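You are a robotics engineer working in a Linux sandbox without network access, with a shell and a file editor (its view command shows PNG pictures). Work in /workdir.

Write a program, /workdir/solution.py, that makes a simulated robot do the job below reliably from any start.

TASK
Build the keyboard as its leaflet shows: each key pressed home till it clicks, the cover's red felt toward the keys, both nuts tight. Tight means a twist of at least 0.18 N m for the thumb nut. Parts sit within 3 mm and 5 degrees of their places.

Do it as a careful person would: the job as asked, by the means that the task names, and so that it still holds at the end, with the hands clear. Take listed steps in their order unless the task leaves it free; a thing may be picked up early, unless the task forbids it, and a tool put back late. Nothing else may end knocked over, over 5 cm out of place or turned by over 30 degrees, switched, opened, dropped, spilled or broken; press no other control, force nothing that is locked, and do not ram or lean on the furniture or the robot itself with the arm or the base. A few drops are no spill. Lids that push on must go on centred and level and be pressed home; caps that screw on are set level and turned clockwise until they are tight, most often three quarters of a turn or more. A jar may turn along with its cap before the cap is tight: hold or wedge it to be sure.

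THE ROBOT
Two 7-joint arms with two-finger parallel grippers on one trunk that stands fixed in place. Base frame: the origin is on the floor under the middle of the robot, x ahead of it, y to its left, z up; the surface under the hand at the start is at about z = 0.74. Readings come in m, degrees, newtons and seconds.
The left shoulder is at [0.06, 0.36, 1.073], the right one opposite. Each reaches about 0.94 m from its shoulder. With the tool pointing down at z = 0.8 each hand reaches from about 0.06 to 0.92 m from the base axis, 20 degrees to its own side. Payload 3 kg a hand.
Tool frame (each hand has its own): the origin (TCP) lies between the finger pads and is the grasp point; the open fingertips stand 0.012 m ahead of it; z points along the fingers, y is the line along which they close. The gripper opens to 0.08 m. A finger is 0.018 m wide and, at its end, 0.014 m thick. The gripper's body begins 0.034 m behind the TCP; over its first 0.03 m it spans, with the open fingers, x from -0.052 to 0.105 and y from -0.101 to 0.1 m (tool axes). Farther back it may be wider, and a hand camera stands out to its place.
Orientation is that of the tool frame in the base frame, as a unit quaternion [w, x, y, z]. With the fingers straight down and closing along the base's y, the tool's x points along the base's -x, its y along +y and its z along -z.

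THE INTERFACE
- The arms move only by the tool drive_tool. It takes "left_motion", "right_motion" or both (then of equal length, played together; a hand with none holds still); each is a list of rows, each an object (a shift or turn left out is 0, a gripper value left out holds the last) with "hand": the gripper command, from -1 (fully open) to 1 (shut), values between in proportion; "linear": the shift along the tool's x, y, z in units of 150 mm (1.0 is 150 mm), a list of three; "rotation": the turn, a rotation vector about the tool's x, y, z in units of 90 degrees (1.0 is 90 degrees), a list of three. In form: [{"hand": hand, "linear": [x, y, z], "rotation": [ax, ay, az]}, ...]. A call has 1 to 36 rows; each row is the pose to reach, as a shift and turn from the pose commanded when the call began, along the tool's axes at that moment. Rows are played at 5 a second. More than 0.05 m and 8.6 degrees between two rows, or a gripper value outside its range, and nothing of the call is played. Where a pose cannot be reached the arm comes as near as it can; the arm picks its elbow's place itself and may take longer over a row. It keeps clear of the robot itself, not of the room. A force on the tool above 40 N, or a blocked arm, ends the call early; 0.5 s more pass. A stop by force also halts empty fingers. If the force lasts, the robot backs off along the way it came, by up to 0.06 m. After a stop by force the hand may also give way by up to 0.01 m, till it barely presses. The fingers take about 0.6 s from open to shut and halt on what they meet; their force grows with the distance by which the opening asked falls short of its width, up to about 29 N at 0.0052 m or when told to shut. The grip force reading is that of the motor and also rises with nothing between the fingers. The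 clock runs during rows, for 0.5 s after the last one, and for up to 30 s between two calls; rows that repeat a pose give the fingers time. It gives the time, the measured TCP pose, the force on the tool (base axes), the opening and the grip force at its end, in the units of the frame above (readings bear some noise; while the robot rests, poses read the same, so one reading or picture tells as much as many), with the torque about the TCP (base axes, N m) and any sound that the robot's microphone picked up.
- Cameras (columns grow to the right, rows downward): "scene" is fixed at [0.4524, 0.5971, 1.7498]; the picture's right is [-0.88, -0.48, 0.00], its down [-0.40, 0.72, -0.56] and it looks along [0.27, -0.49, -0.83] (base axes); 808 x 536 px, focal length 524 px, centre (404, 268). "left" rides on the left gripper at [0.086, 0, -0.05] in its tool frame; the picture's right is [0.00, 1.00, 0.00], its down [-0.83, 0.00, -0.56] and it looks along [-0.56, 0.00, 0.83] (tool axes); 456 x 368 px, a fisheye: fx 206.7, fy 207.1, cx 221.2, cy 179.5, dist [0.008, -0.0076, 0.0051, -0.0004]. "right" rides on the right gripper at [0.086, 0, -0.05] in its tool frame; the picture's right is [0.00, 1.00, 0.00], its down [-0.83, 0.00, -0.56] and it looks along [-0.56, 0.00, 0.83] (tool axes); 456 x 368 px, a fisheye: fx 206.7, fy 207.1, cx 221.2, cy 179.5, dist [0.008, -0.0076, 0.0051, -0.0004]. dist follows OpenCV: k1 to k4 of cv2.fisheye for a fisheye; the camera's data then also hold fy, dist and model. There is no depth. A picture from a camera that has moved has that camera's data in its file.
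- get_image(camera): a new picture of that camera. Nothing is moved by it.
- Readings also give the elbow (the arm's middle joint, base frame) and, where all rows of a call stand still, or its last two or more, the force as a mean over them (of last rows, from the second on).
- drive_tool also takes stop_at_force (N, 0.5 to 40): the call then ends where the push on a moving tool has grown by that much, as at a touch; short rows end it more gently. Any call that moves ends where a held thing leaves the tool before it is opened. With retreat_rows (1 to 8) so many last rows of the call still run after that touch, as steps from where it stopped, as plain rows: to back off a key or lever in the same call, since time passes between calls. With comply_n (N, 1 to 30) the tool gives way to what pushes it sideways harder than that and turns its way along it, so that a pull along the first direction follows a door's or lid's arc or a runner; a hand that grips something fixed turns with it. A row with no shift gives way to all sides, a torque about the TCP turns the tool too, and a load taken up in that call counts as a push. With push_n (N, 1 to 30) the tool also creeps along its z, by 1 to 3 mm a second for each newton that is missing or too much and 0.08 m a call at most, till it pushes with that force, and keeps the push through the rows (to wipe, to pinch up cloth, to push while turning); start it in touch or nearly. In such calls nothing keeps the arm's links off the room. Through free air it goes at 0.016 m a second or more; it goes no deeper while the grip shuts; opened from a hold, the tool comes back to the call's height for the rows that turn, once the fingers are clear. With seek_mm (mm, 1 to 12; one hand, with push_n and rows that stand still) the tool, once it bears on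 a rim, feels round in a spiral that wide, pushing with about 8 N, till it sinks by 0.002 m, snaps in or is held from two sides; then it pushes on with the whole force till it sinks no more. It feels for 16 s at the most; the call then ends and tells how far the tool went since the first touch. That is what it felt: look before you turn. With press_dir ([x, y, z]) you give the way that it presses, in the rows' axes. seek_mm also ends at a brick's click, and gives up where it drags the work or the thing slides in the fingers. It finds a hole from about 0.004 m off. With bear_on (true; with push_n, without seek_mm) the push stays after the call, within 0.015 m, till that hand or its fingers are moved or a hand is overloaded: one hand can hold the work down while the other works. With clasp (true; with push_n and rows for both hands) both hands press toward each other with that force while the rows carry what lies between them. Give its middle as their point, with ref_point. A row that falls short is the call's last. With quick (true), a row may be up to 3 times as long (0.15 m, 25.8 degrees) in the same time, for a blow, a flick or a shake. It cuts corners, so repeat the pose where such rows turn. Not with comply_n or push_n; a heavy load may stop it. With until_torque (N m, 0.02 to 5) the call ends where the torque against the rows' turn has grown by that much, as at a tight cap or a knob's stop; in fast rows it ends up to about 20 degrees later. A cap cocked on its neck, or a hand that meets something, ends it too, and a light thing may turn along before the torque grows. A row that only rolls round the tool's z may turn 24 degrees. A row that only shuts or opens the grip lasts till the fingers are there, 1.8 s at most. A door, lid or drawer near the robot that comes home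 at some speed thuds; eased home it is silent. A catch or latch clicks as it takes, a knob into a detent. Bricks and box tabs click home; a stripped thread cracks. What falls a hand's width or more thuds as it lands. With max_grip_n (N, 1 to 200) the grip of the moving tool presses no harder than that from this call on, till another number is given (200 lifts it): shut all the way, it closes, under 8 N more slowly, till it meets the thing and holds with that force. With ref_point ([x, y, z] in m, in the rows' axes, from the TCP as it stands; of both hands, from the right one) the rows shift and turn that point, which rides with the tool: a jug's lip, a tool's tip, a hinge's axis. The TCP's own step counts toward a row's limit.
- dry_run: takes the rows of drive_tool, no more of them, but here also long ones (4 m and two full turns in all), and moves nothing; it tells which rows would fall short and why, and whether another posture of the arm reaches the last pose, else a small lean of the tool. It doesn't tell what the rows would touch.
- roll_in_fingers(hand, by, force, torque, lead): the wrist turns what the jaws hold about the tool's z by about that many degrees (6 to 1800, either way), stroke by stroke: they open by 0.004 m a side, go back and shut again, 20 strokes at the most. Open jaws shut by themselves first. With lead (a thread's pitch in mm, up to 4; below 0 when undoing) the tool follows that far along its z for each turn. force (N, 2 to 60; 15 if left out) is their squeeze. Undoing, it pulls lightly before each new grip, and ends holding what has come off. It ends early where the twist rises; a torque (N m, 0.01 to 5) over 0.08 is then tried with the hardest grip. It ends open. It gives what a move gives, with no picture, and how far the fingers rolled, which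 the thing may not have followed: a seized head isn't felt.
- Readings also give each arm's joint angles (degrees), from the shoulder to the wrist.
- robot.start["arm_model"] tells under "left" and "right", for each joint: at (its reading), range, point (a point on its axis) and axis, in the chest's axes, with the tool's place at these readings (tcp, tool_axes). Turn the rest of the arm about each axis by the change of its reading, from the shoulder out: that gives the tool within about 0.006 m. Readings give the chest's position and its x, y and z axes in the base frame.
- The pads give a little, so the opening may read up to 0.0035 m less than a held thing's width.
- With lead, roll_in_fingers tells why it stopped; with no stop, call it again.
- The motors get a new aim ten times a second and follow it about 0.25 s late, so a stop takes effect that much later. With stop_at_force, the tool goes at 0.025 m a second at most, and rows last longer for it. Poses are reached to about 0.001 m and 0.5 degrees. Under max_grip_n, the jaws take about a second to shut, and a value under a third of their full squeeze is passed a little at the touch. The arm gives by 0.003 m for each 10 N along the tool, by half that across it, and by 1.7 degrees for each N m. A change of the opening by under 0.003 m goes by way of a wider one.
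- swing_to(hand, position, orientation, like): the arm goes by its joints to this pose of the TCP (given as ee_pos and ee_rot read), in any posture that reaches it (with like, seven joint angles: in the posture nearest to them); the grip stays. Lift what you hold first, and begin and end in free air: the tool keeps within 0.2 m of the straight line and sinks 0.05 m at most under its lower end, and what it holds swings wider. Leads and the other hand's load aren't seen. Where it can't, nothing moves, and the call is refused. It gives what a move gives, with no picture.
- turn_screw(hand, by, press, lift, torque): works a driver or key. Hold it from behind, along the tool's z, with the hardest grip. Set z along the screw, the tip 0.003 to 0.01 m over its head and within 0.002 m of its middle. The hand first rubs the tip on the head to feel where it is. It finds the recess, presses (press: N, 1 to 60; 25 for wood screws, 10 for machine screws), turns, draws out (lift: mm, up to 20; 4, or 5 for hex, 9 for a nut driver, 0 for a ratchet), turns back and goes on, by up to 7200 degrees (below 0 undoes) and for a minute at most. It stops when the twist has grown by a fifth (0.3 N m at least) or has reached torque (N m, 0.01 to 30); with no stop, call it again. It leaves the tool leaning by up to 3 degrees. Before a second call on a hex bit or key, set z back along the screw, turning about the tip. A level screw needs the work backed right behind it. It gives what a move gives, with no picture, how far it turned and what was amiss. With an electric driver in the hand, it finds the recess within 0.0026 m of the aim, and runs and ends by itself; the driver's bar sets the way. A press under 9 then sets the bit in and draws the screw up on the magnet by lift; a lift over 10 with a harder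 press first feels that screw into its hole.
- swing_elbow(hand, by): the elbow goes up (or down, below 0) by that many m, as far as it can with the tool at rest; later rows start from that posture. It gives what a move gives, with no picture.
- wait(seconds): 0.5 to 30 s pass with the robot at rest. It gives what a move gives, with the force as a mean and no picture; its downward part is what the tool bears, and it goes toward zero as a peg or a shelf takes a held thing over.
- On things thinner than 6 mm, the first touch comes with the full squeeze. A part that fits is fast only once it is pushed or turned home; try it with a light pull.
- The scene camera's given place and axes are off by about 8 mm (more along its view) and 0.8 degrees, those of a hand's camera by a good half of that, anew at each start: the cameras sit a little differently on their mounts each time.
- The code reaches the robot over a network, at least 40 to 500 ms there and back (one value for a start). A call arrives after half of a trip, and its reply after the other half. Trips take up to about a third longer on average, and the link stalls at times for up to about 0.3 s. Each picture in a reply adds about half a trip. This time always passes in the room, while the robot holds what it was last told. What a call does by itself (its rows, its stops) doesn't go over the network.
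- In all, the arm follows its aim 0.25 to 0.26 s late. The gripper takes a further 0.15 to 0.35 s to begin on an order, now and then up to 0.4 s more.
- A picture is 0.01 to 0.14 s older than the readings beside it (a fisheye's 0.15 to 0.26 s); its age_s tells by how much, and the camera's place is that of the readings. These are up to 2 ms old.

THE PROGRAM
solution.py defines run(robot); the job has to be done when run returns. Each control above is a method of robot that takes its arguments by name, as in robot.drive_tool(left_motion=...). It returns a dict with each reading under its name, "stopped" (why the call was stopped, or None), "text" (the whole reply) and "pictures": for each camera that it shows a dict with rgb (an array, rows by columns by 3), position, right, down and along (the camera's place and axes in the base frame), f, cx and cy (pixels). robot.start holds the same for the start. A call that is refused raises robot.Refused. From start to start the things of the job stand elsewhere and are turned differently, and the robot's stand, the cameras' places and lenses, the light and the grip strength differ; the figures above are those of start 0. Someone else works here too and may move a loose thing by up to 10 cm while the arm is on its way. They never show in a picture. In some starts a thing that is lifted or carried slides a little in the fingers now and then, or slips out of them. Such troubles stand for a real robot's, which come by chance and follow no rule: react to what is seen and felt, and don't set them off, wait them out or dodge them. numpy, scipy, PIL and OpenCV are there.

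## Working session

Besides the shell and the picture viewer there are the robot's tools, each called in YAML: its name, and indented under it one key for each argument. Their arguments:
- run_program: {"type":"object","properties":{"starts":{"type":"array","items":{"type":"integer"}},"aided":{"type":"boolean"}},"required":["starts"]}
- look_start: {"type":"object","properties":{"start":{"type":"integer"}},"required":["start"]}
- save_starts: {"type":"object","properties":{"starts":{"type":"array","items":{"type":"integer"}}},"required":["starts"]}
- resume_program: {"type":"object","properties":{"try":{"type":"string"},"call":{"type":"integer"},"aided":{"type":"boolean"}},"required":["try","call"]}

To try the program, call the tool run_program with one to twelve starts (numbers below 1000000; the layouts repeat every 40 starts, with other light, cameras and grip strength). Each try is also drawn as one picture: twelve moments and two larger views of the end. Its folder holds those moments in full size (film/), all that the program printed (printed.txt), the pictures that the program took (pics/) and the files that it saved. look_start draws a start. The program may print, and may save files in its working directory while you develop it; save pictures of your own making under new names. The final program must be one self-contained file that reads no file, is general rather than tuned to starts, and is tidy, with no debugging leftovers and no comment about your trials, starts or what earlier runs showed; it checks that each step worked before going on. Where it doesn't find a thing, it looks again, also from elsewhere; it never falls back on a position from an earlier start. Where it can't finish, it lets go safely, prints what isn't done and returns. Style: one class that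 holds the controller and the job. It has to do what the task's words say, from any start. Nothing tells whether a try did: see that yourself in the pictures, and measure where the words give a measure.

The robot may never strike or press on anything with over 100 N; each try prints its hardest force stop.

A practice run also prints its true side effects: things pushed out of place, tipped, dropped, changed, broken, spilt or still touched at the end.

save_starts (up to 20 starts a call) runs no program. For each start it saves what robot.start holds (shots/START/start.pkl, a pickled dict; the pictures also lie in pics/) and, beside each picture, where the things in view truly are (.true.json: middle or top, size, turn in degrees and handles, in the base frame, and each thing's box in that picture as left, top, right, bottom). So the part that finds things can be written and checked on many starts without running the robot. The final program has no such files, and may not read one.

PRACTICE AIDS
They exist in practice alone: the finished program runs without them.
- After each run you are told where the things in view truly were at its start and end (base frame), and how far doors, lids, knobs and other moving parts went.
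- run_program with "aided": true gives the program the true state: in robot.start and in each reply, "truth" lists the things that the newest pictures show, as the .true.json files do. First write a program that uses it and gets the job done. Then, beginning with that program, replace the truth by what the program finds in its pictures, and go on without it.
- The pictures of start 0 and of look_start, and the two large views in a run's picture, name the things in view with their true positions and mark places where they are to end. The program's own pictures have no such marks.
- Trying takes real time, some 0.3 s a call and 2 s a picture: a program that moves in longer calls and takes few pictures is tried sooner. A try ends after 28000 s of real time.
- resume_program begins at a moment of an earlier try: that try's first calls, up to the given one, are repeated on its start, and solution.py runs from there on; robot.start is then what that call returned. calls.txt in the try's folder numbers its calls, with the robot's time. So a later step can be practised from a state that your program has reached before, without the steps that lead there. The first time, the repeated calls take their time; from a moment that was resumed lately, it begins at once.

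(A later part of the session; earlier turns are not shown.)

```bash
cd /workdir; cat > stats2.py <<'E'
import json,pickle,numpy as np,collections
n=0
for i in range(40):
    th={}
    for c in ('scene','left','right'):
        for t in json.load(open(f'shots/{i}/pics/000_{c}.true.json'))['things']:
            th[(t['name'],tuple(t['centre']))]=t
    odd=[t for t in th.values() if t['tilt']>17]
    n+=bool([t for t in odd if t['tilt']>45])
    for t in odd: print(i,t['name'],t['centre'],t['yaw'],t['tilt'],t['foot_top_z'],[k for k in t if k not in('name','centre','size','yaw','tilt','foot_top_z','box')])
print(n)
E
python3 stats2.py
python3 -c "
import cv2,numpy as np
ims=[cv2.imread(f'shots/{i}/pics/000_{c}.png') for i in range(0,4) for c in ('right','left')]
cv2.imwrite('v/c.png',cv2.resize(np.vstack([np.hstack(ims[i:i+2]) for i in (0,2,4)]),None,fx=1.6,fy=1.6,interpolation=cv2.INTER_CUBIC))
"
```

```text
1 white piano key [0.758, 0.539, 0.75] 22.0 90 [0.734, 0.766] []
2 white piano key [0.479, 0.184, 0.75] 95.0 90 [0.734, 0.766] []
2 white piano key [0.747, 0.321, 0.75] -5.0 90 [0.734, 0.766] []
2 black piano key [0.787, -0.51, 0.746] -91.0 90 [0.74, 0.752] []
4 black piano key [0.474, -0.375, 0.746] 25.0 90 [0.74, 0.752] []
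4 black piano key [0.783, -0.426, 0.746] -59.0 90 [0.74, 0.752] []
4 black piano key [0.496, -0.247, 0.766] -121.0 21 [0.74, 0.793] []
4 thumb nut [0.465, -0.197, 0.746] 42.0 180 [0.74, 0.753] []
5 hinge cover [0.495, -0.122, 0.755] 93.0 22 [0.74, 0.771] []
5 white piano key [0.572, 0.558, 0.75] 75.0 90 [0.734, 0.766] []
7 white piano key [0.801, 0.504, 0.754] -90.0 33 [0.74, 0.767] []
8 white piano key [0.635, 0.463, 0.75] 2.0 90 [0.734, 0.766] []
8 white piano key [0.544, 0.121, 0.759] -18.0 24 [0.74, 0.778] []
11 white piano key [0.479, 0.457, 0.751] 8.0 90 [0.74, 0.762] []
12 white piano key [0.745, 0.372, 0.75] 13.0 90 [0.734, 0.766] []
12 white piano key [0.498, -0.083, 0.761] -30.0 18 [0.74, 0.782] []
13 thumb nut [0.56, -0.402, 0.752] -139.0 90 [0.735, 0.769] []
14 white piano key [0.47, -0.013, 0.751] 22.0 90 [0.74, 0.762] []
15 black piano key [0.494, -0.314, 0.765] 59.0 19 [0.74, 0.791] []
16 black piano key [0.547, -0.268, 0.766] -116.0 20 [0.74, 0.793] []
17 white piano key [0.49, 0.352, 0.751] -1.0 90 [0.74, 0.762] []
18 white piano key [0.667, 0.419, 0.75] 11.0 90 [0.734, 0.766] []
18 black piano key [0.476, -0.174, 0.751] 8.0 104 [0.737, 0.764] []
19 white piano key [0.526, 0.466, 0.75] -7.0 90 [0.734, 0.766] []
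19 black piano key [0.471, -0.168, 0.751] -166.0 99 [0.738, 0.764] []
21 black piano key [0.466, -0.165, 0.746] 49.0 90 [0.74, 0.752] []
22 white piano key [0.475, 0.21, 0.75] 93.0 90 [0.734, 0.766] []
22 white piano key [0.658, 0.51, 0.75] 10.0 90 [0.734, 0.766] []
24 white piano key [0.57, 0.366, 0.755] -90.0 87 [0.74, 0.77] []
26 black piano key [0.624, -0.357, 0.746] -91.0 90 [0.74, 0.752] []
27 white piano key [0.504, 0.364, 0.75] 18.0 90 [0.734, 0.766] []
28 white piano key [0.825, 0.379, 0.751] 66.0 90 [0.74, 0.762] []
28 white piano key [0.601, 0.361, 0.75] -2.0 90 [0.734, 0.766] []
28 thumb nut [0.542, -0.325, 0.752] 149.0 59 [0.734, 0.77] []
30 white piano key [0.636, 0.47, 0.751] -82.0 90 [0.74, 0.762] []
30 black piano key [0.852, -0.37, 0.751] 89.0 104 [0.737, 0.764] []
31 white piano key [0.525, 0.235, 0.75] 88.0 90 [0.734, 0.766] []
33 black piano key [0.639, -0.482, 0.746] -46.0 90 [0.74, 0.752] []
35 white piano key [0.804, 0.475, 0.75] 12.0 90 [0.734, 0.766] []
35 black piano key [0.869, -0.36, 0.746] 103.0 90 [0.74, 0.752] []
38 black piano key [0.593, -0.53, 0.746] -71.0 90 [0.74, 0.752] []
23
```

View /workdir/v/c.png

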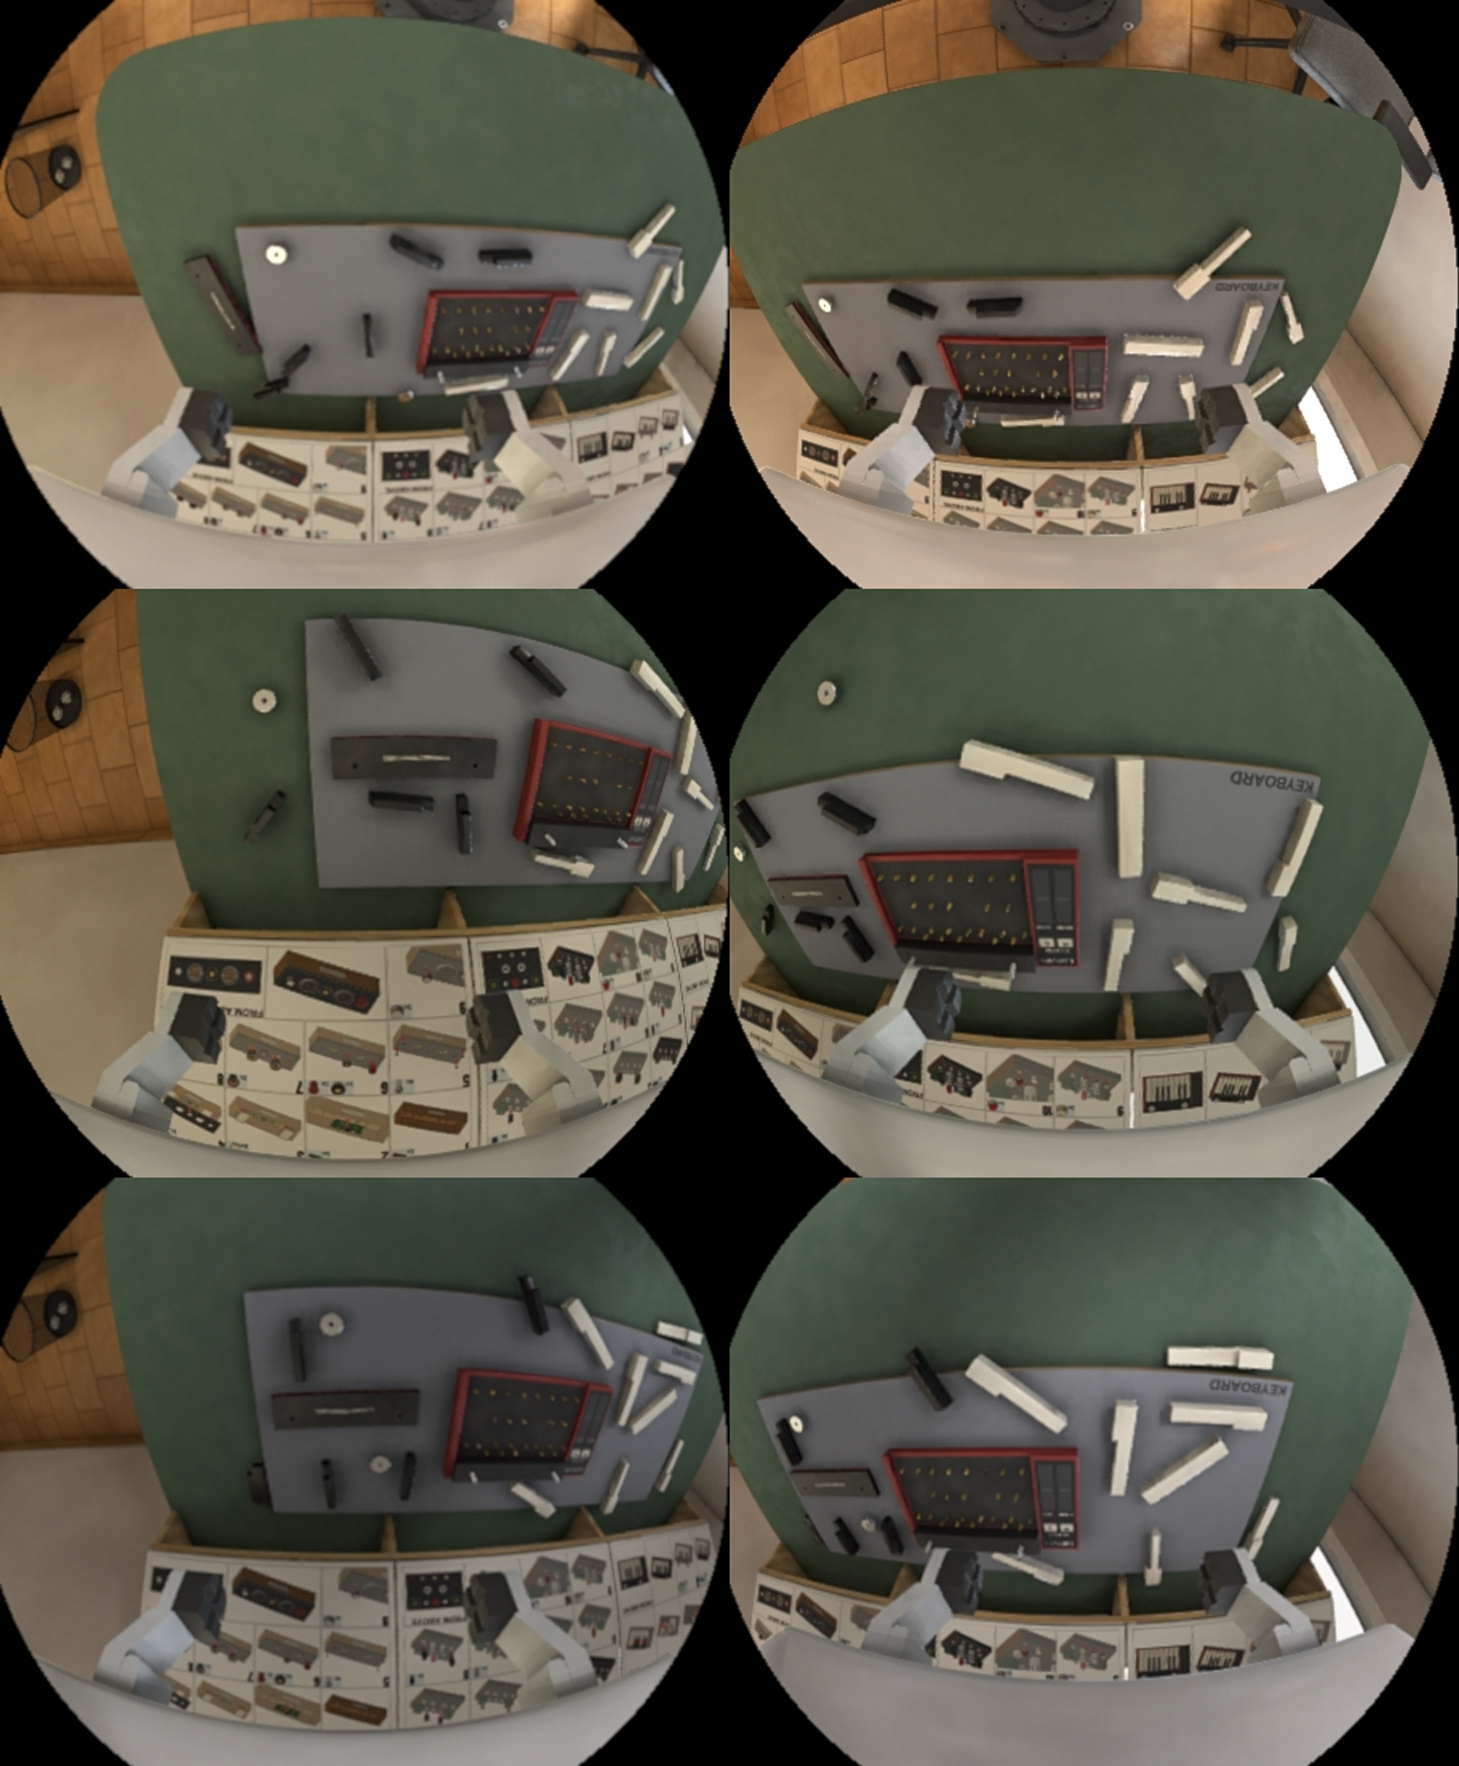

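```bash
cd /workdir; cat > lib0.py <<'E'
import numpy as np, cv2
from scipy.spatial.transform import Rotation as Rot
def quatR(q): return Rot.from_quat([q[1],q[2],q[3],q[0]]).as_matrix()
def Rz(a): return Rot.from_euler('z',a,degrees=True).as_matrix()
def Ry(a): return Rot.from_euler('y',a,degrees=True).as_matrix()
def Rx(a): return Rot.from_euler('x',a,degrees=True).as_matrix()
DOWN=np.diag([-1.,1,-1])
class Ex:
    def __init__(s,robot):
        s.r=robot; s.s=robot.start
    def pose(s,h): return np.array(s.s[h+'_ee_pos']),quatR(s.s[h+'_ee_rot'])
    def rows(s,h,p,R,step=0.045,ang=8,grip=None):
        p0,R0=s.pose(h)
        d=R0.T@(np.array(p)-p0); rv=Rot.from_matrix(R0.T@R).as_rotvec(degrees=True)
        n=int(max(1,np.ceil(np.linalg.norm(d)/step),np.ceil(np.linalg.norm(rv)/ang)))
        rows=[{'linear':list(d*(i+1)/n/.15),'rotation':list(rv*(i+1)/n/90)} for i in range(n)]
        if grip is not None:
            for r in rows: r['hand']=grip
        return rows
    def move(s,h,p,R,step=0.045,ang=8,grip=None,hold=1,**kw):
        rows=s.rows(h,p,R,step,ang,grip)
        rows+= [rows[-1]]*hold
        s.s=s.r.drive_tool(**{h+'_motion':rows},**kw)
        q,Q=s.pose(h)
        print('move',h,np.round(p,4),'err',np.round((q-p)*1000,1),np.round(Rot.from_matrix(Q@R.T).as_rotvec(degrees=True),2),s.s['stopped'],s.s['time_s'],list(s.s.get('pictures',{})))
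        return s.s
    def grip(s,h,g,**kw):
        s.s=s.r.drive_tool(**{h+'_motion':[{'hand':g}]*2},**kw)
        print('grip',s.s[h+'_width'],s.s[h+'_finger_force'],s.s['time_s'])
    def pic(s,c):
        r=s.r.get_image(camera=c); return r
E
cat lib0.py > solution.py; cat >> solution.py <<'E'
import pickle,time
def run(robot):
    e=Ex(robot)
    e.move('right',[0.45,-0.45,1.05],DOWN)
    print(e.s['text'])
    r=e.pic('left'); print(r.keys()); print(r['text'])
    shots=[]
    def snap(h):
        r=e.pic(h); shots.append((h,e.s[h+'_ee_pos'],e.s[h+'_ee_rot'],r['pictures'][h]))
    for p,yaw,pitch in [((0.72,-0.03,0.93),0,0),((0.74,-0.03,0.84),0,0),((0.80,-0.03,0.86),0,30),((0.72,-0.03,0.86),90,0),((0.72,-0.03,0.86),-60,0),((0.72,-0.03,0.86),160,0),((0.70,0.2,0.86),90,0),((0.70,0.25,0.86),0,0),((0.80,0.3,1.05),0,-35)]:
        e.move('left',p,Rz(yaw)@Ry(pitch)@DOWN); print(e.s['left_joint angles'])
        snap('left')
    print(robot.dry_run(left_motion=[{'linear':[-2,0,0]}])['text'])
    e.move('left',[0.45,0.45,1.05],DOWN)
    for p,yaw,pitch in [((0.72,-0.28,0.86),0,0),((0.70,-0.44,0.86),0,0),((0.62,-0.38,0.82),0,0),((0.60,-0.2,0.83),0,0),((0.72,-0.03,0.86),0,0)]:
        e.move('right',p,Rz(yaw)@Ry(pitch)@DOWN); print(e.s['right_joint angles'])
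        snap('right')
    pickle.dump(shots,open('shots.pkl','wb'))
E
```

```text
(no output)
```

run_program:
  starts: [0]
  aided: true

```text
start 0: the program ran to its end; ended at 37 s after 32 calls; force stops 0; side effects: none; picture: runs/003_start0/film.png
truly, at the start (base frame, m): hinge cover middle [0.688, -0.485, 0.751], turned -163.0 degrees; white piano key middle [0.801, 0.379, 0.756], turned 44.0 degrees; white piano key middle [0.624, 0.381, 0.749], turned 126.0 degrees; white piano key middle [0.645, 0.295, 0.761], turned -87.0 degrees; white piano key middle [0.793, 0.128, 0.761], turned -99.0 degrees; white piano key middle [0.52, 0.212, 0.756], turned 47.0 degrees; white piano key middle [0.8, 0.234, 0.761], turned -72.0 degrees; white piano key middle [0.855, -0.054, 0.761], turned -170.0 degrees; white piano key middle [0.661, 0.164, 0.761], turned 174.0 degrees; black piano key middle [0.785, -0.382, 0.767], turned -130.0 degrees; black piano key middle [0.583, -0.075, 0.767], turned -176.0 degrees; black piano key middle [0.727, -0.261, 0.767], turned -85.0 degrees; black piano key middle [0.581, -0.202, 0.767], turned -27.0 degrees; black piano key middle [0.858, -0.436, 0.767], turned 27.0 degrees; thumb nut middle [0.88, -0.188, 0.758], turned -55.0 degrees; thumb nut middle [0.584, -0.384, 0.758], turned -10.0 degrees
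truly, at the end (base frame, m): hinge cover middle [0.688, -0.485, 0.751], turned -163.0 degrees; white piano key middle [0.801, 0.379, 0.756], turned 44.0 degrees; white piano key middle [0.624, 0.381, 0.749], turned 126.0 degrees; white piano key middle [0.645, 0.295, 0.761], turned -87.0 degrees; white piano key middle [0.793, 0.128, 0.761], turned -99.0 degrees; white piano key middle [0.52, 0.212, 0.756], turned 47.0 degrees; white piano key middle [0.8, 0.234, 0.761], turned -72.0 degrees; white piano key middle [0.855, -0.054, 0.761], turned -170.0 degrees; white piano key middle [0.661, 0.164, 0.761], turned 174.0 degrees; black piano key middle [0.785, -0.382, 0.767], turned -130.0 degrees; black piano key middle [0.583, -0.075, 0.767], turned -176.0 degrees; black piano key middle [0.727, -0.261, 0.767], turned -85.0 degrees; black piano key middle [0.581, -0.202, 0.767], turned -27.0 degrees; black piano key middle [0.858, -0.436, 0.767], turned 27.0 degrees; thumb nut middle [0.88, -0.188, 0.758], turned -55.0 degrees; keyboard case middle [0.724, -0.05, 0.779], turned -90.0 degrees
.001, 1.0, 0.001]
right_wrist_force: [0.2, -1.3, 0.0]
right_moment: [-0.01, 0.03, -0.01]
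right_width: 0.08
right_finger_force: 0.0
right_joint angles: [-3.8, -24.6, -9.1, 146.9, -4.4, 57.5, -9.7]
right_elbow: [0.0006, -0.3691, 1.3939]
right joints allow a turn about the tool's z of: [180.0, -240.0]
chest position: [0.0001, -0.0001, 1.073]
chest axes: [[1.0, -0.0001, 0.0], [0.0001, 1.0, -0.0001], [0.0, 0.0001, 1.0]]
dict_keys(['stopped', 'text', 'taken', 'truth', 'pictures'])
taken
move left [ 0.72 -0.03  0.93] err [-0.9  0.8  1.4] [0. 0. 0.] None 4.4 []
[28.8, 49.1, 2.9, 64.7, -2.4, 66.3, 31.6]
move left [ 0.74 -0.03  0.84] err [-0.8 -0.8 -2.7] [0. 0. 0.] None 5.9 []
[28.5, 61.8, 2.5, 55.9, -2.5, 62.4, 30.9]
move left [ 0.8  -0.03  0.86] err [-50.6  -0.7 -17.9] [ -0.25 -25.41  -0.05] None 7.1 []
[28.0, 75.2, 3.2, 29.9, -0.6, 78.9, 28.9]
move left [ 0.72 -0.03  0.86] err [0.  0.1 0.7] [ 0.16 -0.    0.16] None 10.5 []
[37.8, 55.3, -11.3, 65.2, 10.5, 60.6, 116.2]
move left [ 0.72 -0.03  0.86] err [ 0.  -0.4 -1.4] [ 0.17  0.3  -0.16] None 15.4 []
[22.1, 55.9, 13.6, 64.7, -12.8, 61.1, -24.1]
move left [ 0.72 -0.03  0.86] err [-0.4  0.9  0.8] [-0.27 -0.19  0.19] None 20.0 []
[9.5, 59.8, 34.4, 65.2, -32.8, 63.7, -155.6]
move left [0.7  0.2  0.86] err [  4.9 -25.7   1.3] [ 0.08 -0.08  8.19] None 23.0 []
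[-40.2, 88.9, 88.5, 93.2, -89.0, 88.5, -208.8]
move left [0.7  0.25 0.86] err [  4.8 -76.1   1. ] [ 0.13 -0.13 98.28] None 24.0 []
[-40.1, 88.8, 88.5, 93.1, -89.0, 88.5, -208.7]
move left [0.8  0.3  1.05] err [ -95.2 -126.1 -189. ] [-29.78  25.75  94.9 ] None 25.0 []
[-40.1, 88.8, 88.5, 93.1, -89.0, 88.5, -208.7]
left hand would fall short: row 1 (row 1: joint 7 at its end (1 is at the shoulder); short by 0.296 m and 0.0 degrees; another posture of the arm reaches the last pose)
move left [0.45 0.45 1.05] err [ 254.8 -276.1 -189. ] [ 0.13 -0.13 98.28] None 26.1 []
move right [ 0.72 -0.28  0.86] err [ 2.7  2.1 -2.8] [0.   0.   0.11] None 28.9 []
[7.4, 35.9, -0.4, 99.7, 0.3, 44.4, 6.8]
move right [ 0.7  -0.44  0.86] err [-3.1 -1.8  2.8] [0. 0. 0.] None 30.9 []
[-5.0, 31.5, -2.5, 106.4, 2.0, 42.1, -8.6]
move right [ 0.62 -0.38  0.82] err [ 1.1  0.3 -0.4] [ 0.   -0.11  0.  ] None 32.5 []
[-0.3, 26.1, -1.7, 124.5, 1.4, 29.3, -3.0]
move right [ 0.6  -0.2   0.83] err [ 0.8 -0.4 -1. ] [0. 0. 0.] None 34.5 []
[15.3, 25.1, 1.0, 124.1, -0.9, 30.8, 17.0]
move right [ 0.72 -0.03  0.86] err [-0.1 -2.4  0.4] [0.46 0.   0.34] None 36.5 []
[24.3, 47.5, 2.6, 78.5, -1.9, 53.8, 26.9]
```

```bash
cd /workdir; ls runs/003_start0 runs/003_start0/pics; head -30 runs/003_start0/printed.txt; cat runs/003_start0/calls.txt | head -20; python3 -c "
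import pickle,cv2,numpy as np
S=pickle.load(open('runs/003_start0/shots.pkl','rb'))
ims=[s[3]['rgb'][:,:,::-1] for s in S]
print(len(ims))
cv2.imwrite('v/a.png',cv2.resize(np.vstack([np.hstack(ims[i:i+2]) for i in (0,2,4)]),None,fx=1.7,fy=1.7,interpolation=cv2.INTER_CUBIC))
cv2.imwrite('v/b.png',cv2.resize(np.vstack([np.hstack([ims[i],ims[j]]) for i,j in ((6,9),(10,11),(12,13))]),None,fx=1.7,fy=1.7,interpolation=cv2.INTER_CUBIC))
"; cat runs/003_start0/pics/*_left.true.json | head -c 1500
```

```text
runs/003_start0:
calls.txt
film
film.png
pics
printed.txt
shots.pkl
solution.py

runs/003_start0/pics:
000_left.json
000_left.png
000_right.json
000_right.png
000_scene.json
000_scene.png
002_left.json
002_left.png
004_left.json
004_left.png
007_left.json
007_left.png
009_left.json
009_left.png
011_left.json
011_left.png
014_left.json
014_left.png
016_left.json
016_left.png
019_left.json
019_left.png
021_left.json
021_left.png
023_left.json
023_left.png
028_right.json
028_right.png
030_right.json
030_right.png
032_right.json
032_right.png
035_right.json
035_right.png
037_right.json
037_right.png
move right [ 0.45 -0.45  1.05] err [ 0.2 -1.5  0.5] [0.11 0.   0.11] None 1.6 []
time_s: 1.6
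left_ee_pos: [0.4082, 0.0428, 1.0554]
left_ee_rot: [0.0, 0.0, 1.0, 0.0]
left_wrist_force: [0.1, 0.8, -0.4]
left_moment: [0.0, -0.01, -0.01]
left_width: 0.0802
left_finger_force: 0.0
left_joint angles: [35.0, -12.1, 7.1, 134.5, 1.8, 57.5, 41.0]
left_elbow: [0.0668, 0.343, 1.3976]
right_ee_pos: [0.4502, -0.4515, 1.0505]
right_ee_rot: [0.0, -0.001, 1.0, 0.001]
right_wrist_force: [0.2, -1.3, 0.0]
right_moment: [-0.01, 0.03, -0.01]
right_width: 0.08
right_finger_force: 0.0
right_joint angles: [-3.8, -24.6, -9.1, 146.9, -4.4, 57.5, -9.7]
right_elbow: [0.0006, -0.3691, 1.3939]
right joints allow a turn about the tool's z of: [180.0, -240.0]
chest position: [0.0001, -0.0001, 1.073]
chest axes: [[1.0, -0.0001, 0.0], [0.0001, 1.0, -0.0001], [0.0, 0.0001, 1.0]]
dict_keys(['stopped', 'text', 'taken', 'truth', 'pictures'])
taken
move left [ 0.72 -0.03  0.93] err [-0.9  0.8  1.4] [0. 0. 0.] None 4.4 []
[28.8, 49.1, 2.9, 64.7, -2.4, 66.3, 31.6]
move left [ 0.74 -0.03  0.84] err [-0.8 -0.8 -2.7] [0. 0. 0.] None 5.9 []
[28.5, 61.8, 2.5, 55.9, -2.5, 62.4, 30.9]
move left [ 0.8  -0.03  0.86] err [-50.6  -0.7 -17.9] [ -0.25 -25.41  -0.05] None 7.1 []
[28.0, 75.2, 3.2, 29.9, -0.6, 78.9, 28.9]
move left [ 0.72 -0.03  0.86] err [0.  0.1 0.7] [ 0.16 -0.    0.16] None 10.5 []
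1 1.6 s drive_tool
2 1.7 s get_image
3 4.4 s drive_tool
4 4.5 s get_image
5 5.9 s drive_tool
6 6.0 s get_image
7 7.1 s drive_tool
8 7.2 s get_image
9 10.5 s drive_tool
10 10.7 s get_image
11 15.4 s drive_tool
12 15.5 s get_image
13 20.0 s drive_tool
14 20.1 s get_image
15 23.0 s drive_tool
16 23.1 s get_image
17 24.0 s drive_tool
18 24.1 s get_image
19 25.0 s drive_tool
20 25.1 s get_image
14cat: 'runs/003_start0/pics/*_left.true.json': No such file or directory
```

View /workdir/v/a.png

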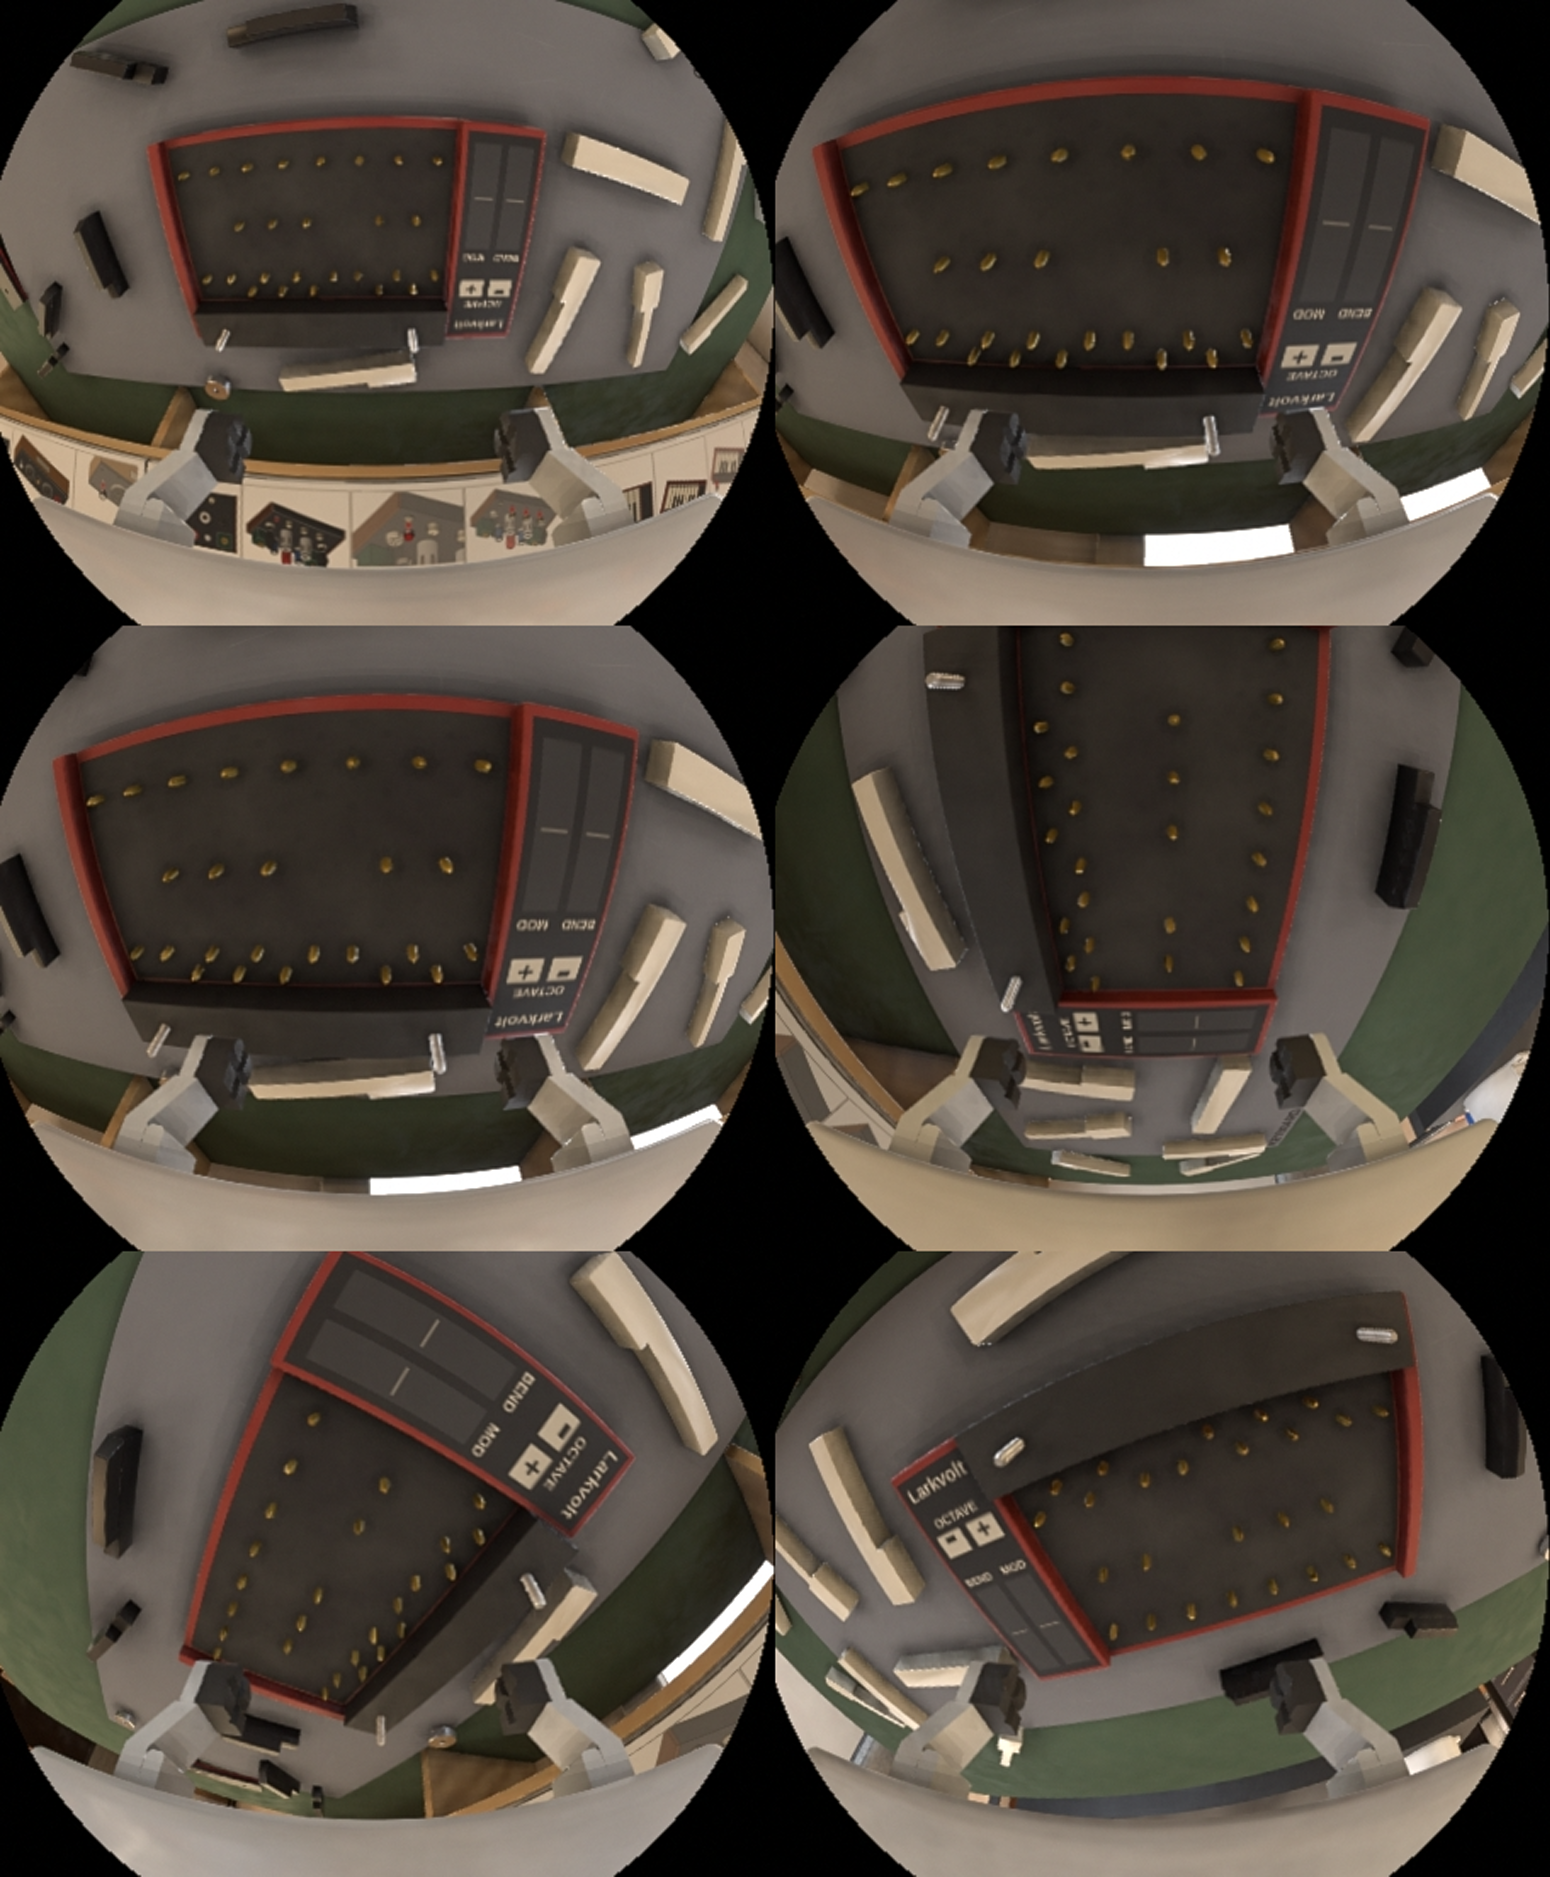

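View /workdir/v/b.png

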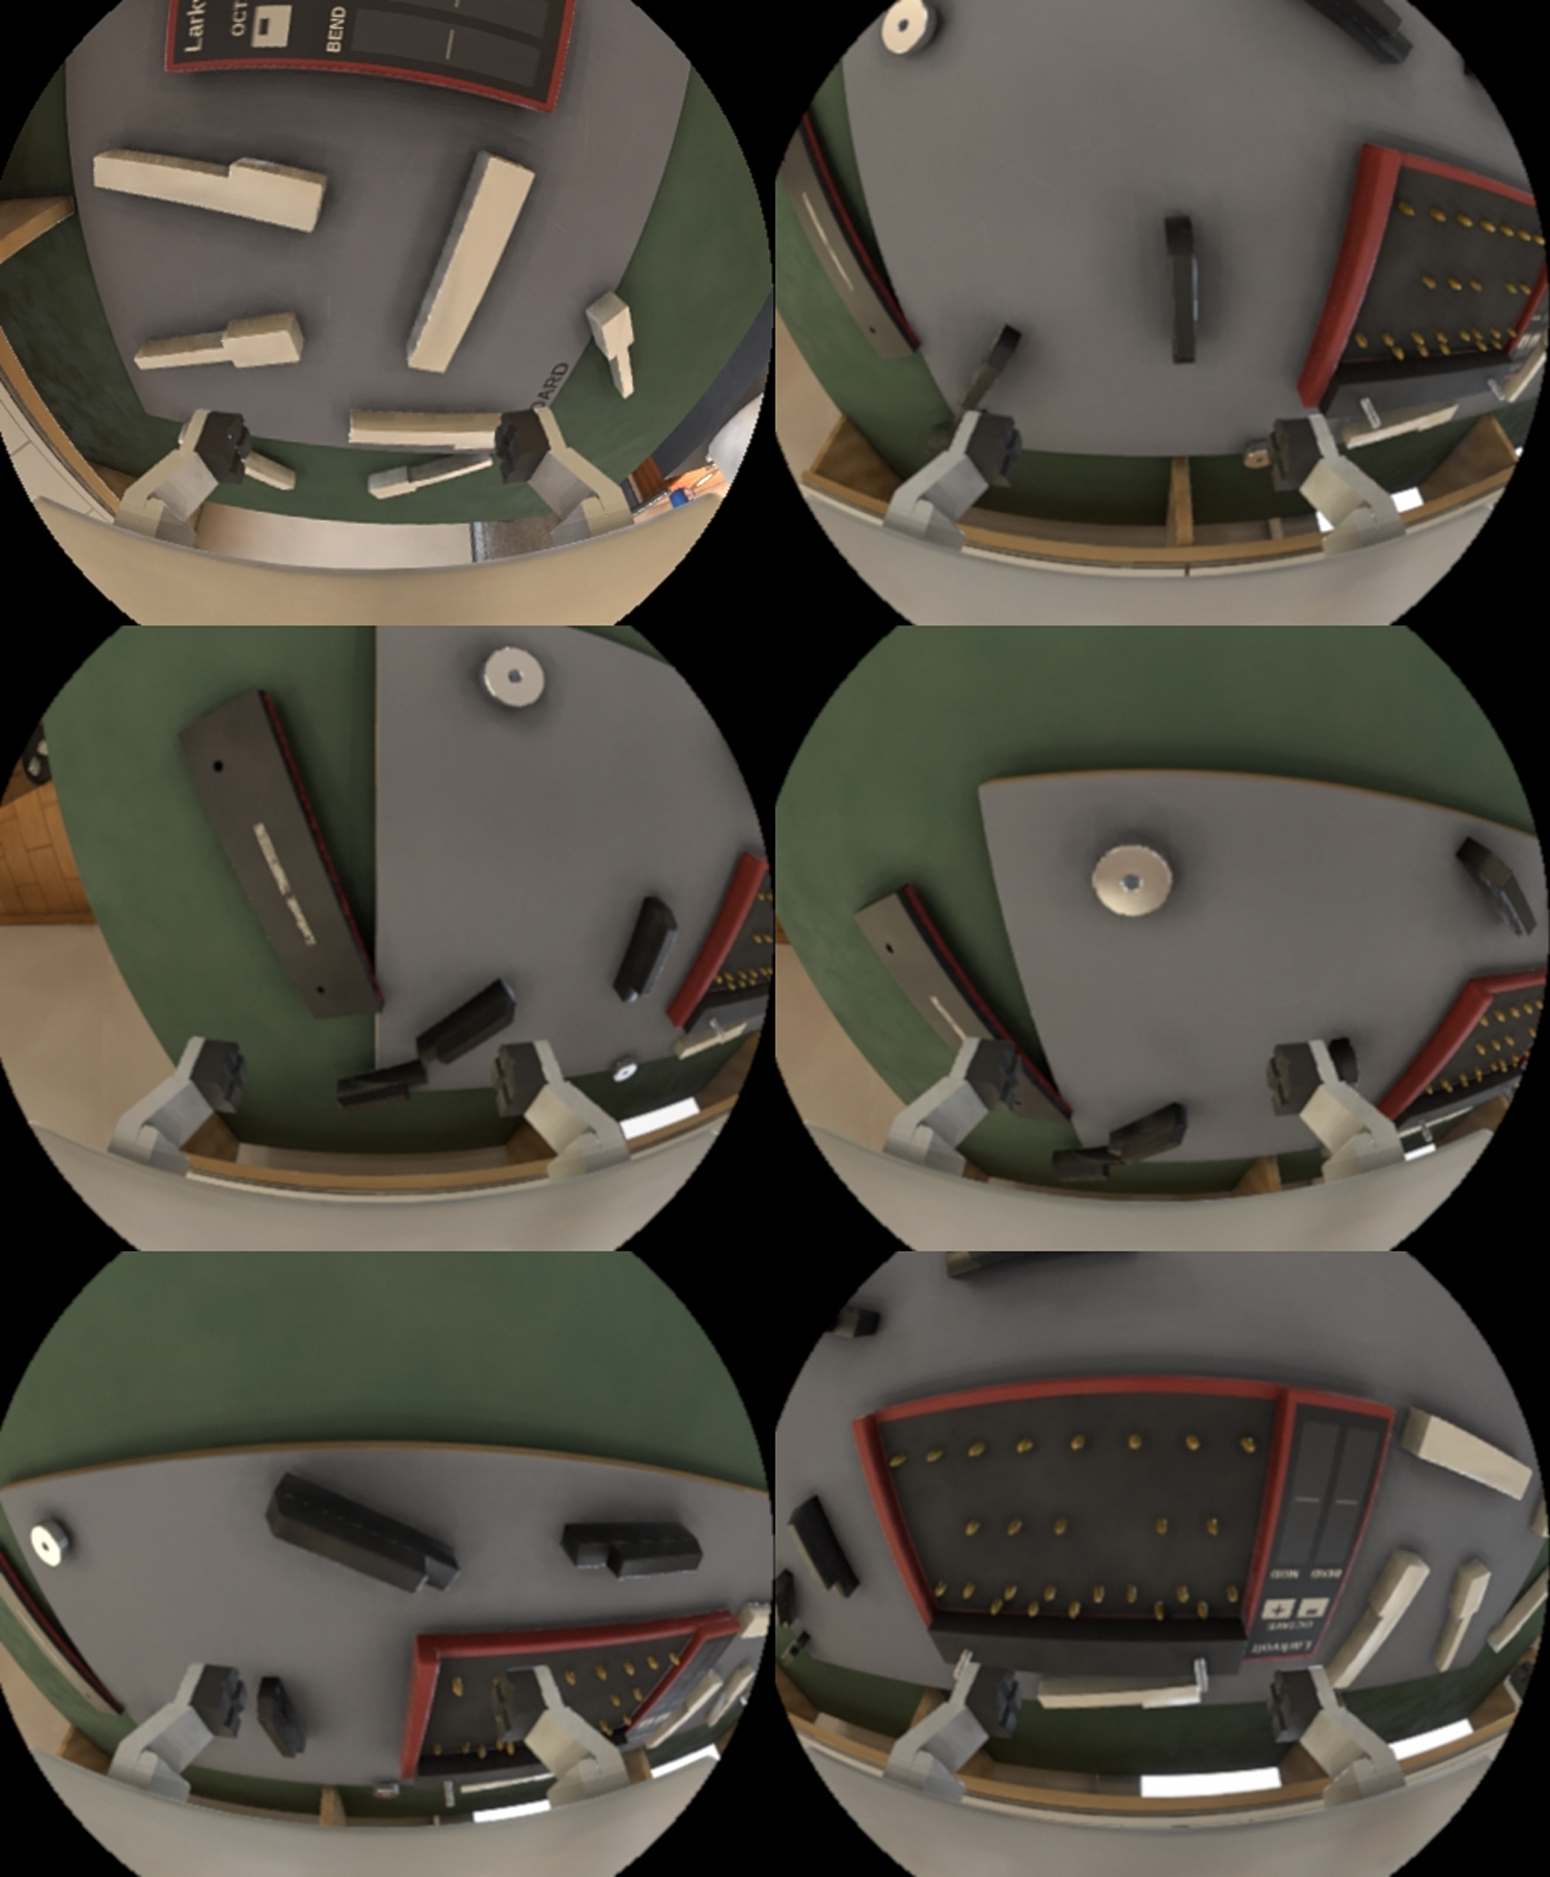

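```bash
cd /workdir; cat > cam.py <<'E'
import numpy as np, cv2, pickle
from scipy.spatial.transform import Rotation as Rot
from lib0 import *
class View:
    def __init__(s,pic,delta=None):
        s.pic=pic; s.rgb=pic['rgb']; s.p0=np.array(pic['position']); R=np.array([pic['right'],pic['down'],pic['along']]).T
        u,_,vt=np.linalg.svd(R); s.R0=u@vt
        s.fx=pic['f']; s.fy=pic.get('fy',pic['f']); s.c=np.array([pic['cx'],pic['cy']]); s.k=pic.get('dist')
        s.set(np.zeros(6) if delta is None else delta)
    def set(s,d):
        s.p=s.p0+s.R0@d[:3]; s.R=s.R0@Rot.from_rotvec(d[3:6]).as_matrix()
        s.ex=d[6:] if len(d)>6 else np.zeros(3)
    def proj(s,X):
        c=(np.asarray(X)-s.p)@s.R
        if s.k is None: return c[...,:2]/c[...,2:]*s.fx+s.c
        r=np.hypot(c[...,0],c[...,1])+1e-12; th=np.arctan2(r,c[...,2]); t2=th*th; k=s.k
        td=th*(1+t2*(k[0]+t2*(k[1]+t2*(k[2]+t2*k[3]))))*(1+s.ex[0])
        return c[...,:2]*(td/r)[...,None]*[s.fx,s.fy]+s.c+s.ex[1:3]
    def ray(s,uv):
        m=(np.asarray(uv,float)-s.c-s.ex[1:3])/[s.fx,s.fy]/(1+s.ex[0])
        if s.k is None:
            d=np.concatenate([m,np.ones_like(m[...,:1])],-1); return d@s.R.T
        td=np.linalg.norm(m,axis=-1)+1e-12; th=td.copy(); k=s.k
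        for _ in range(5):
            t2=th*th; th=td/(1+t2*(k[0]+t2*(k[1]+t2*(k[2]+t2*k[3]))))
        d=np.concatenate([m*(np.sin(th)/td)[...,None],np.cos(th)[...,None]],-1)
        return d@s.R.T
    def onz(s,uv,z):
        d=s.ray(uv); return s.p+d*((z-s.p[2])/d[...,2])[...,None]
    def ortho(s,x0,x1,y0,y1,z,res=0.0005):
        # picture up = +x, right = -y
        xs=np.arange(x1,x0,-res); ys=np.arange(y1,y0,-res)
        X=np.stack(list(np.meshgrid(xs,ys,indexing='ij'))+[np.full((len(xs),len(ys)),z)],-1)
        uv=s.proj(X).astype(np.float32)
        return cv2.remap(s.rgb,uv[...,0],uv[...,1],cv2.INTER_CUBIC)
def save(n,im,f=1):
    if f!=1: im=cv2.resize(im,None,fx=f,fy=f,interpolation=cv2.INTER_CUBIC)
    cv2.imwrite(f'/workdir/v/{n}.png',im[:,:,::-1] if im.ndim==3 else im)
E
python3 -c "
from cam import *
S=pickle.load(open('runs/003_start0/shots.pkl','rb'))
for h,p,q,pic in S:
    v=View(pic); R=quatR(q)
    print(h,np.round(R.T@(v.p-p)*1000,2),np.round(Rot.from_matrix(R.T@v.R).as_euler('zyx',degrees=True),2),pic['age_s'])
"

```

```text
left [ 86.5   0.1 -49.2] [ 9.000e+01 -3.415e+01 -3.000e-02] 0.175
left [ 86.4  -0.1 -49.6] [ 8.997e+01 -3.414e+01 -4.000e-02] 0.183
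left [ 86.36   0.12 -49.76] [ 9.000e+01 -3.412e+01 -2.000e-02] 0.185
left [ 85.66  -0.26 -49.14] [ 9.001e+01 -3.424e+01 -3.000e-02] 0.18
left [ 8.603e+01  6.000e-02 -4.945e+01] [ 9.002e+01 -3.421e+01  9.000e-02] 0.177
left [ 85.83   0.26 -49.5 ] [ 9.003e+01 -3.426e+01  3.000e-02] 0.181
left [ 86.19   0.11 -49.31] [ 89.94 -34.26  -0.11] 0.194
left [ 86.04   0.09 -49.64] [ 9.002e+01 -3.421e+01 -1.000e-02] 0.2
left [ 86.03   0.19 -49.54] [ 9.002e+01 -3.420e+01 -1.000e-02] 0.173
right [ 86.3    1.67 -50.  ] [ 9.010e+01 -3.412e+01  3.000e-02] 0.189
right [ 86.1   1.9 -49.8] [ 8.997e+01 -3.419e+01 -3.000e-02] 0.176
right [ 86.1    1.6  -50.07] [ 8.998e+01 -3.409e+01 -2.000e-02] 0.17
right [ 85.7   1.2 -50.5] [ 8.999e+01 -3.417e+01 -1.000e-02] 0.197
right [ 85.79   1.61 -49.99] [ 9.007e+01 -3.424e+01 -7.000e-02] 0.176
```

```bash
cd /workdir; cat lib0.py > solution.py; cat >> solution.py <<'E'
import pickle,time
def run(robot):
    e=Ex(robot)
    shots=[]
    def settle(h,n=2):
        for i in range(n):
            e.s=robot.wait(seconds=0.5); print('   ',e.s[h+'_ee_pos'],e.s[h+'_ee_rot'],e.s[h+'_wrist_force'],e.s['time_s'])
    def snap(h,tag=''):
        r=e.pic(h); shots.append((h,{k:v for k,v in e.s.items() if k!='pictures'},r['pictures'][h],r.get('truth'),tag))
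    e.move('right',[0.45,-0.45,1.05],DOWN); settle('right',4)
    V=[((0.74,-0.03,0.84),0,0),((0.74,-0.10,0.84),0,0),((0.76,-0.06,0.90),0,0),((0.72,-0.03,0.85),70,0),((0.72,-0.13,0.85),-70,0),((0.68,-0.06,0.85),-140,0),((0.66,-0.06,0.84),0,-25),((0.70,-0.08,0.85),0,20),((0.62,-0.05,0.80),0,0),((0.79,-0.06,0.85),0,-10)]
    for p,yaw,pitch in V:
        e.move('left',p,Rz(yaw)@Ry(pitch)@DOWN); settle('left'); snap('left','base')
    # leaflet
    for p,yaw,pitch in [((0.76,0.30,0.95),0,-15),((0.78,0.45,0.95),0,-15),((0.78,0.45,1.10),0,-25)]:
        e.move('left',p,Rz(yaw)@Ry(pitch)@DOWN); settle('left',1); snap('left','leaflet')
    # keys
    for p,yaw in [((0.82,0.128,0.83),0),((0.80,0.234,0.83),0),((0.68,0.295,0.83),0),((0.68,0.164,0.83),0),((0.66,0.22,0.84),70),((0.75,0.22,0.84),-70),((0.64,0.38,0.83),-40),((0.55,0.21,0.83),0)]:
        e.move('left',p,Rz(yaw)@DOWN); settle('left',1); snap('left','keys')
    # pick the key at 0.645 0.295 yaw -87
    R=Rz(3)@DOWN
    e.move('left',(0.645,0.295,0.85),R); settle('left',1)
    e.move('left',(0.645,0.295,0.80),R,grip=-0.2); settle('left',1); snap('left','pre')
    e.move('left',(0.645,0.295,0.772),R,stop_at_force=8); settle('left',1); snap('left','pre')
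    e.grip('left',1); settle('left',1); snap('left','held')
    e.move('left',(0.645,0.295,0.90),R); settle('left',1); snap('left','held')
    e.move('left',(0.5,0.05,1.0),R)
    e.move('left',(0.5,0.0,1.0),Rx(-80)@R); settle('left',1); snap('left','held')
    e.move('right',(0.5,-0.25,1.0),Rx(60)@Rz(0)@DOWN); settle('right',1); snap('right','under')
    e.move('right',(0.53,-0.12,1.0),Rx(75)@Rz(0)@DOWN); settle('right',1); snap('right','under')
    e.move('right',(0.56,-0.08,1.02),Rx(75)@Rz(0)@DOWN); settle('right',1); snap('right','under')
    e.move('right',(0.5,-0.3,1.0),DOWN)
    e.move('left',(0.645,0.295,0.90),R); e.move('left',(0.645,0.295,0.772),R,stop_at_force=5); e.grip('left',-1); e.move('left',(0.55,0.35,1.0),R)
    for p,yaw,pitch in V[:8]:
        e.move('right',p,Rz(-yaw)@Ry(pitch)@DOWN); settle('right',1); snap('right','base')
    for p,yaw in [((0.75,-0.261,0.83),0),((0.727,-0.24,0.81),90),((0.727,-0.29,0.81),-90),((0.70,-0.47,0.83),0),((0.69,-0.46,0.82),90),((0.69,-0.51,0.82),-90),((0.60,-0.384,0.79),0),((0.55,-0.384,0.775),0),((0.52,-0.384,0.775),0)]:
        e.move('right',p,Rz(yaw)@DOWN); settle('right',1); snap('right','parts')
    pickle.dump(shots,open('shots.pkl','wb'))
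E
```

```text
(no output)
```

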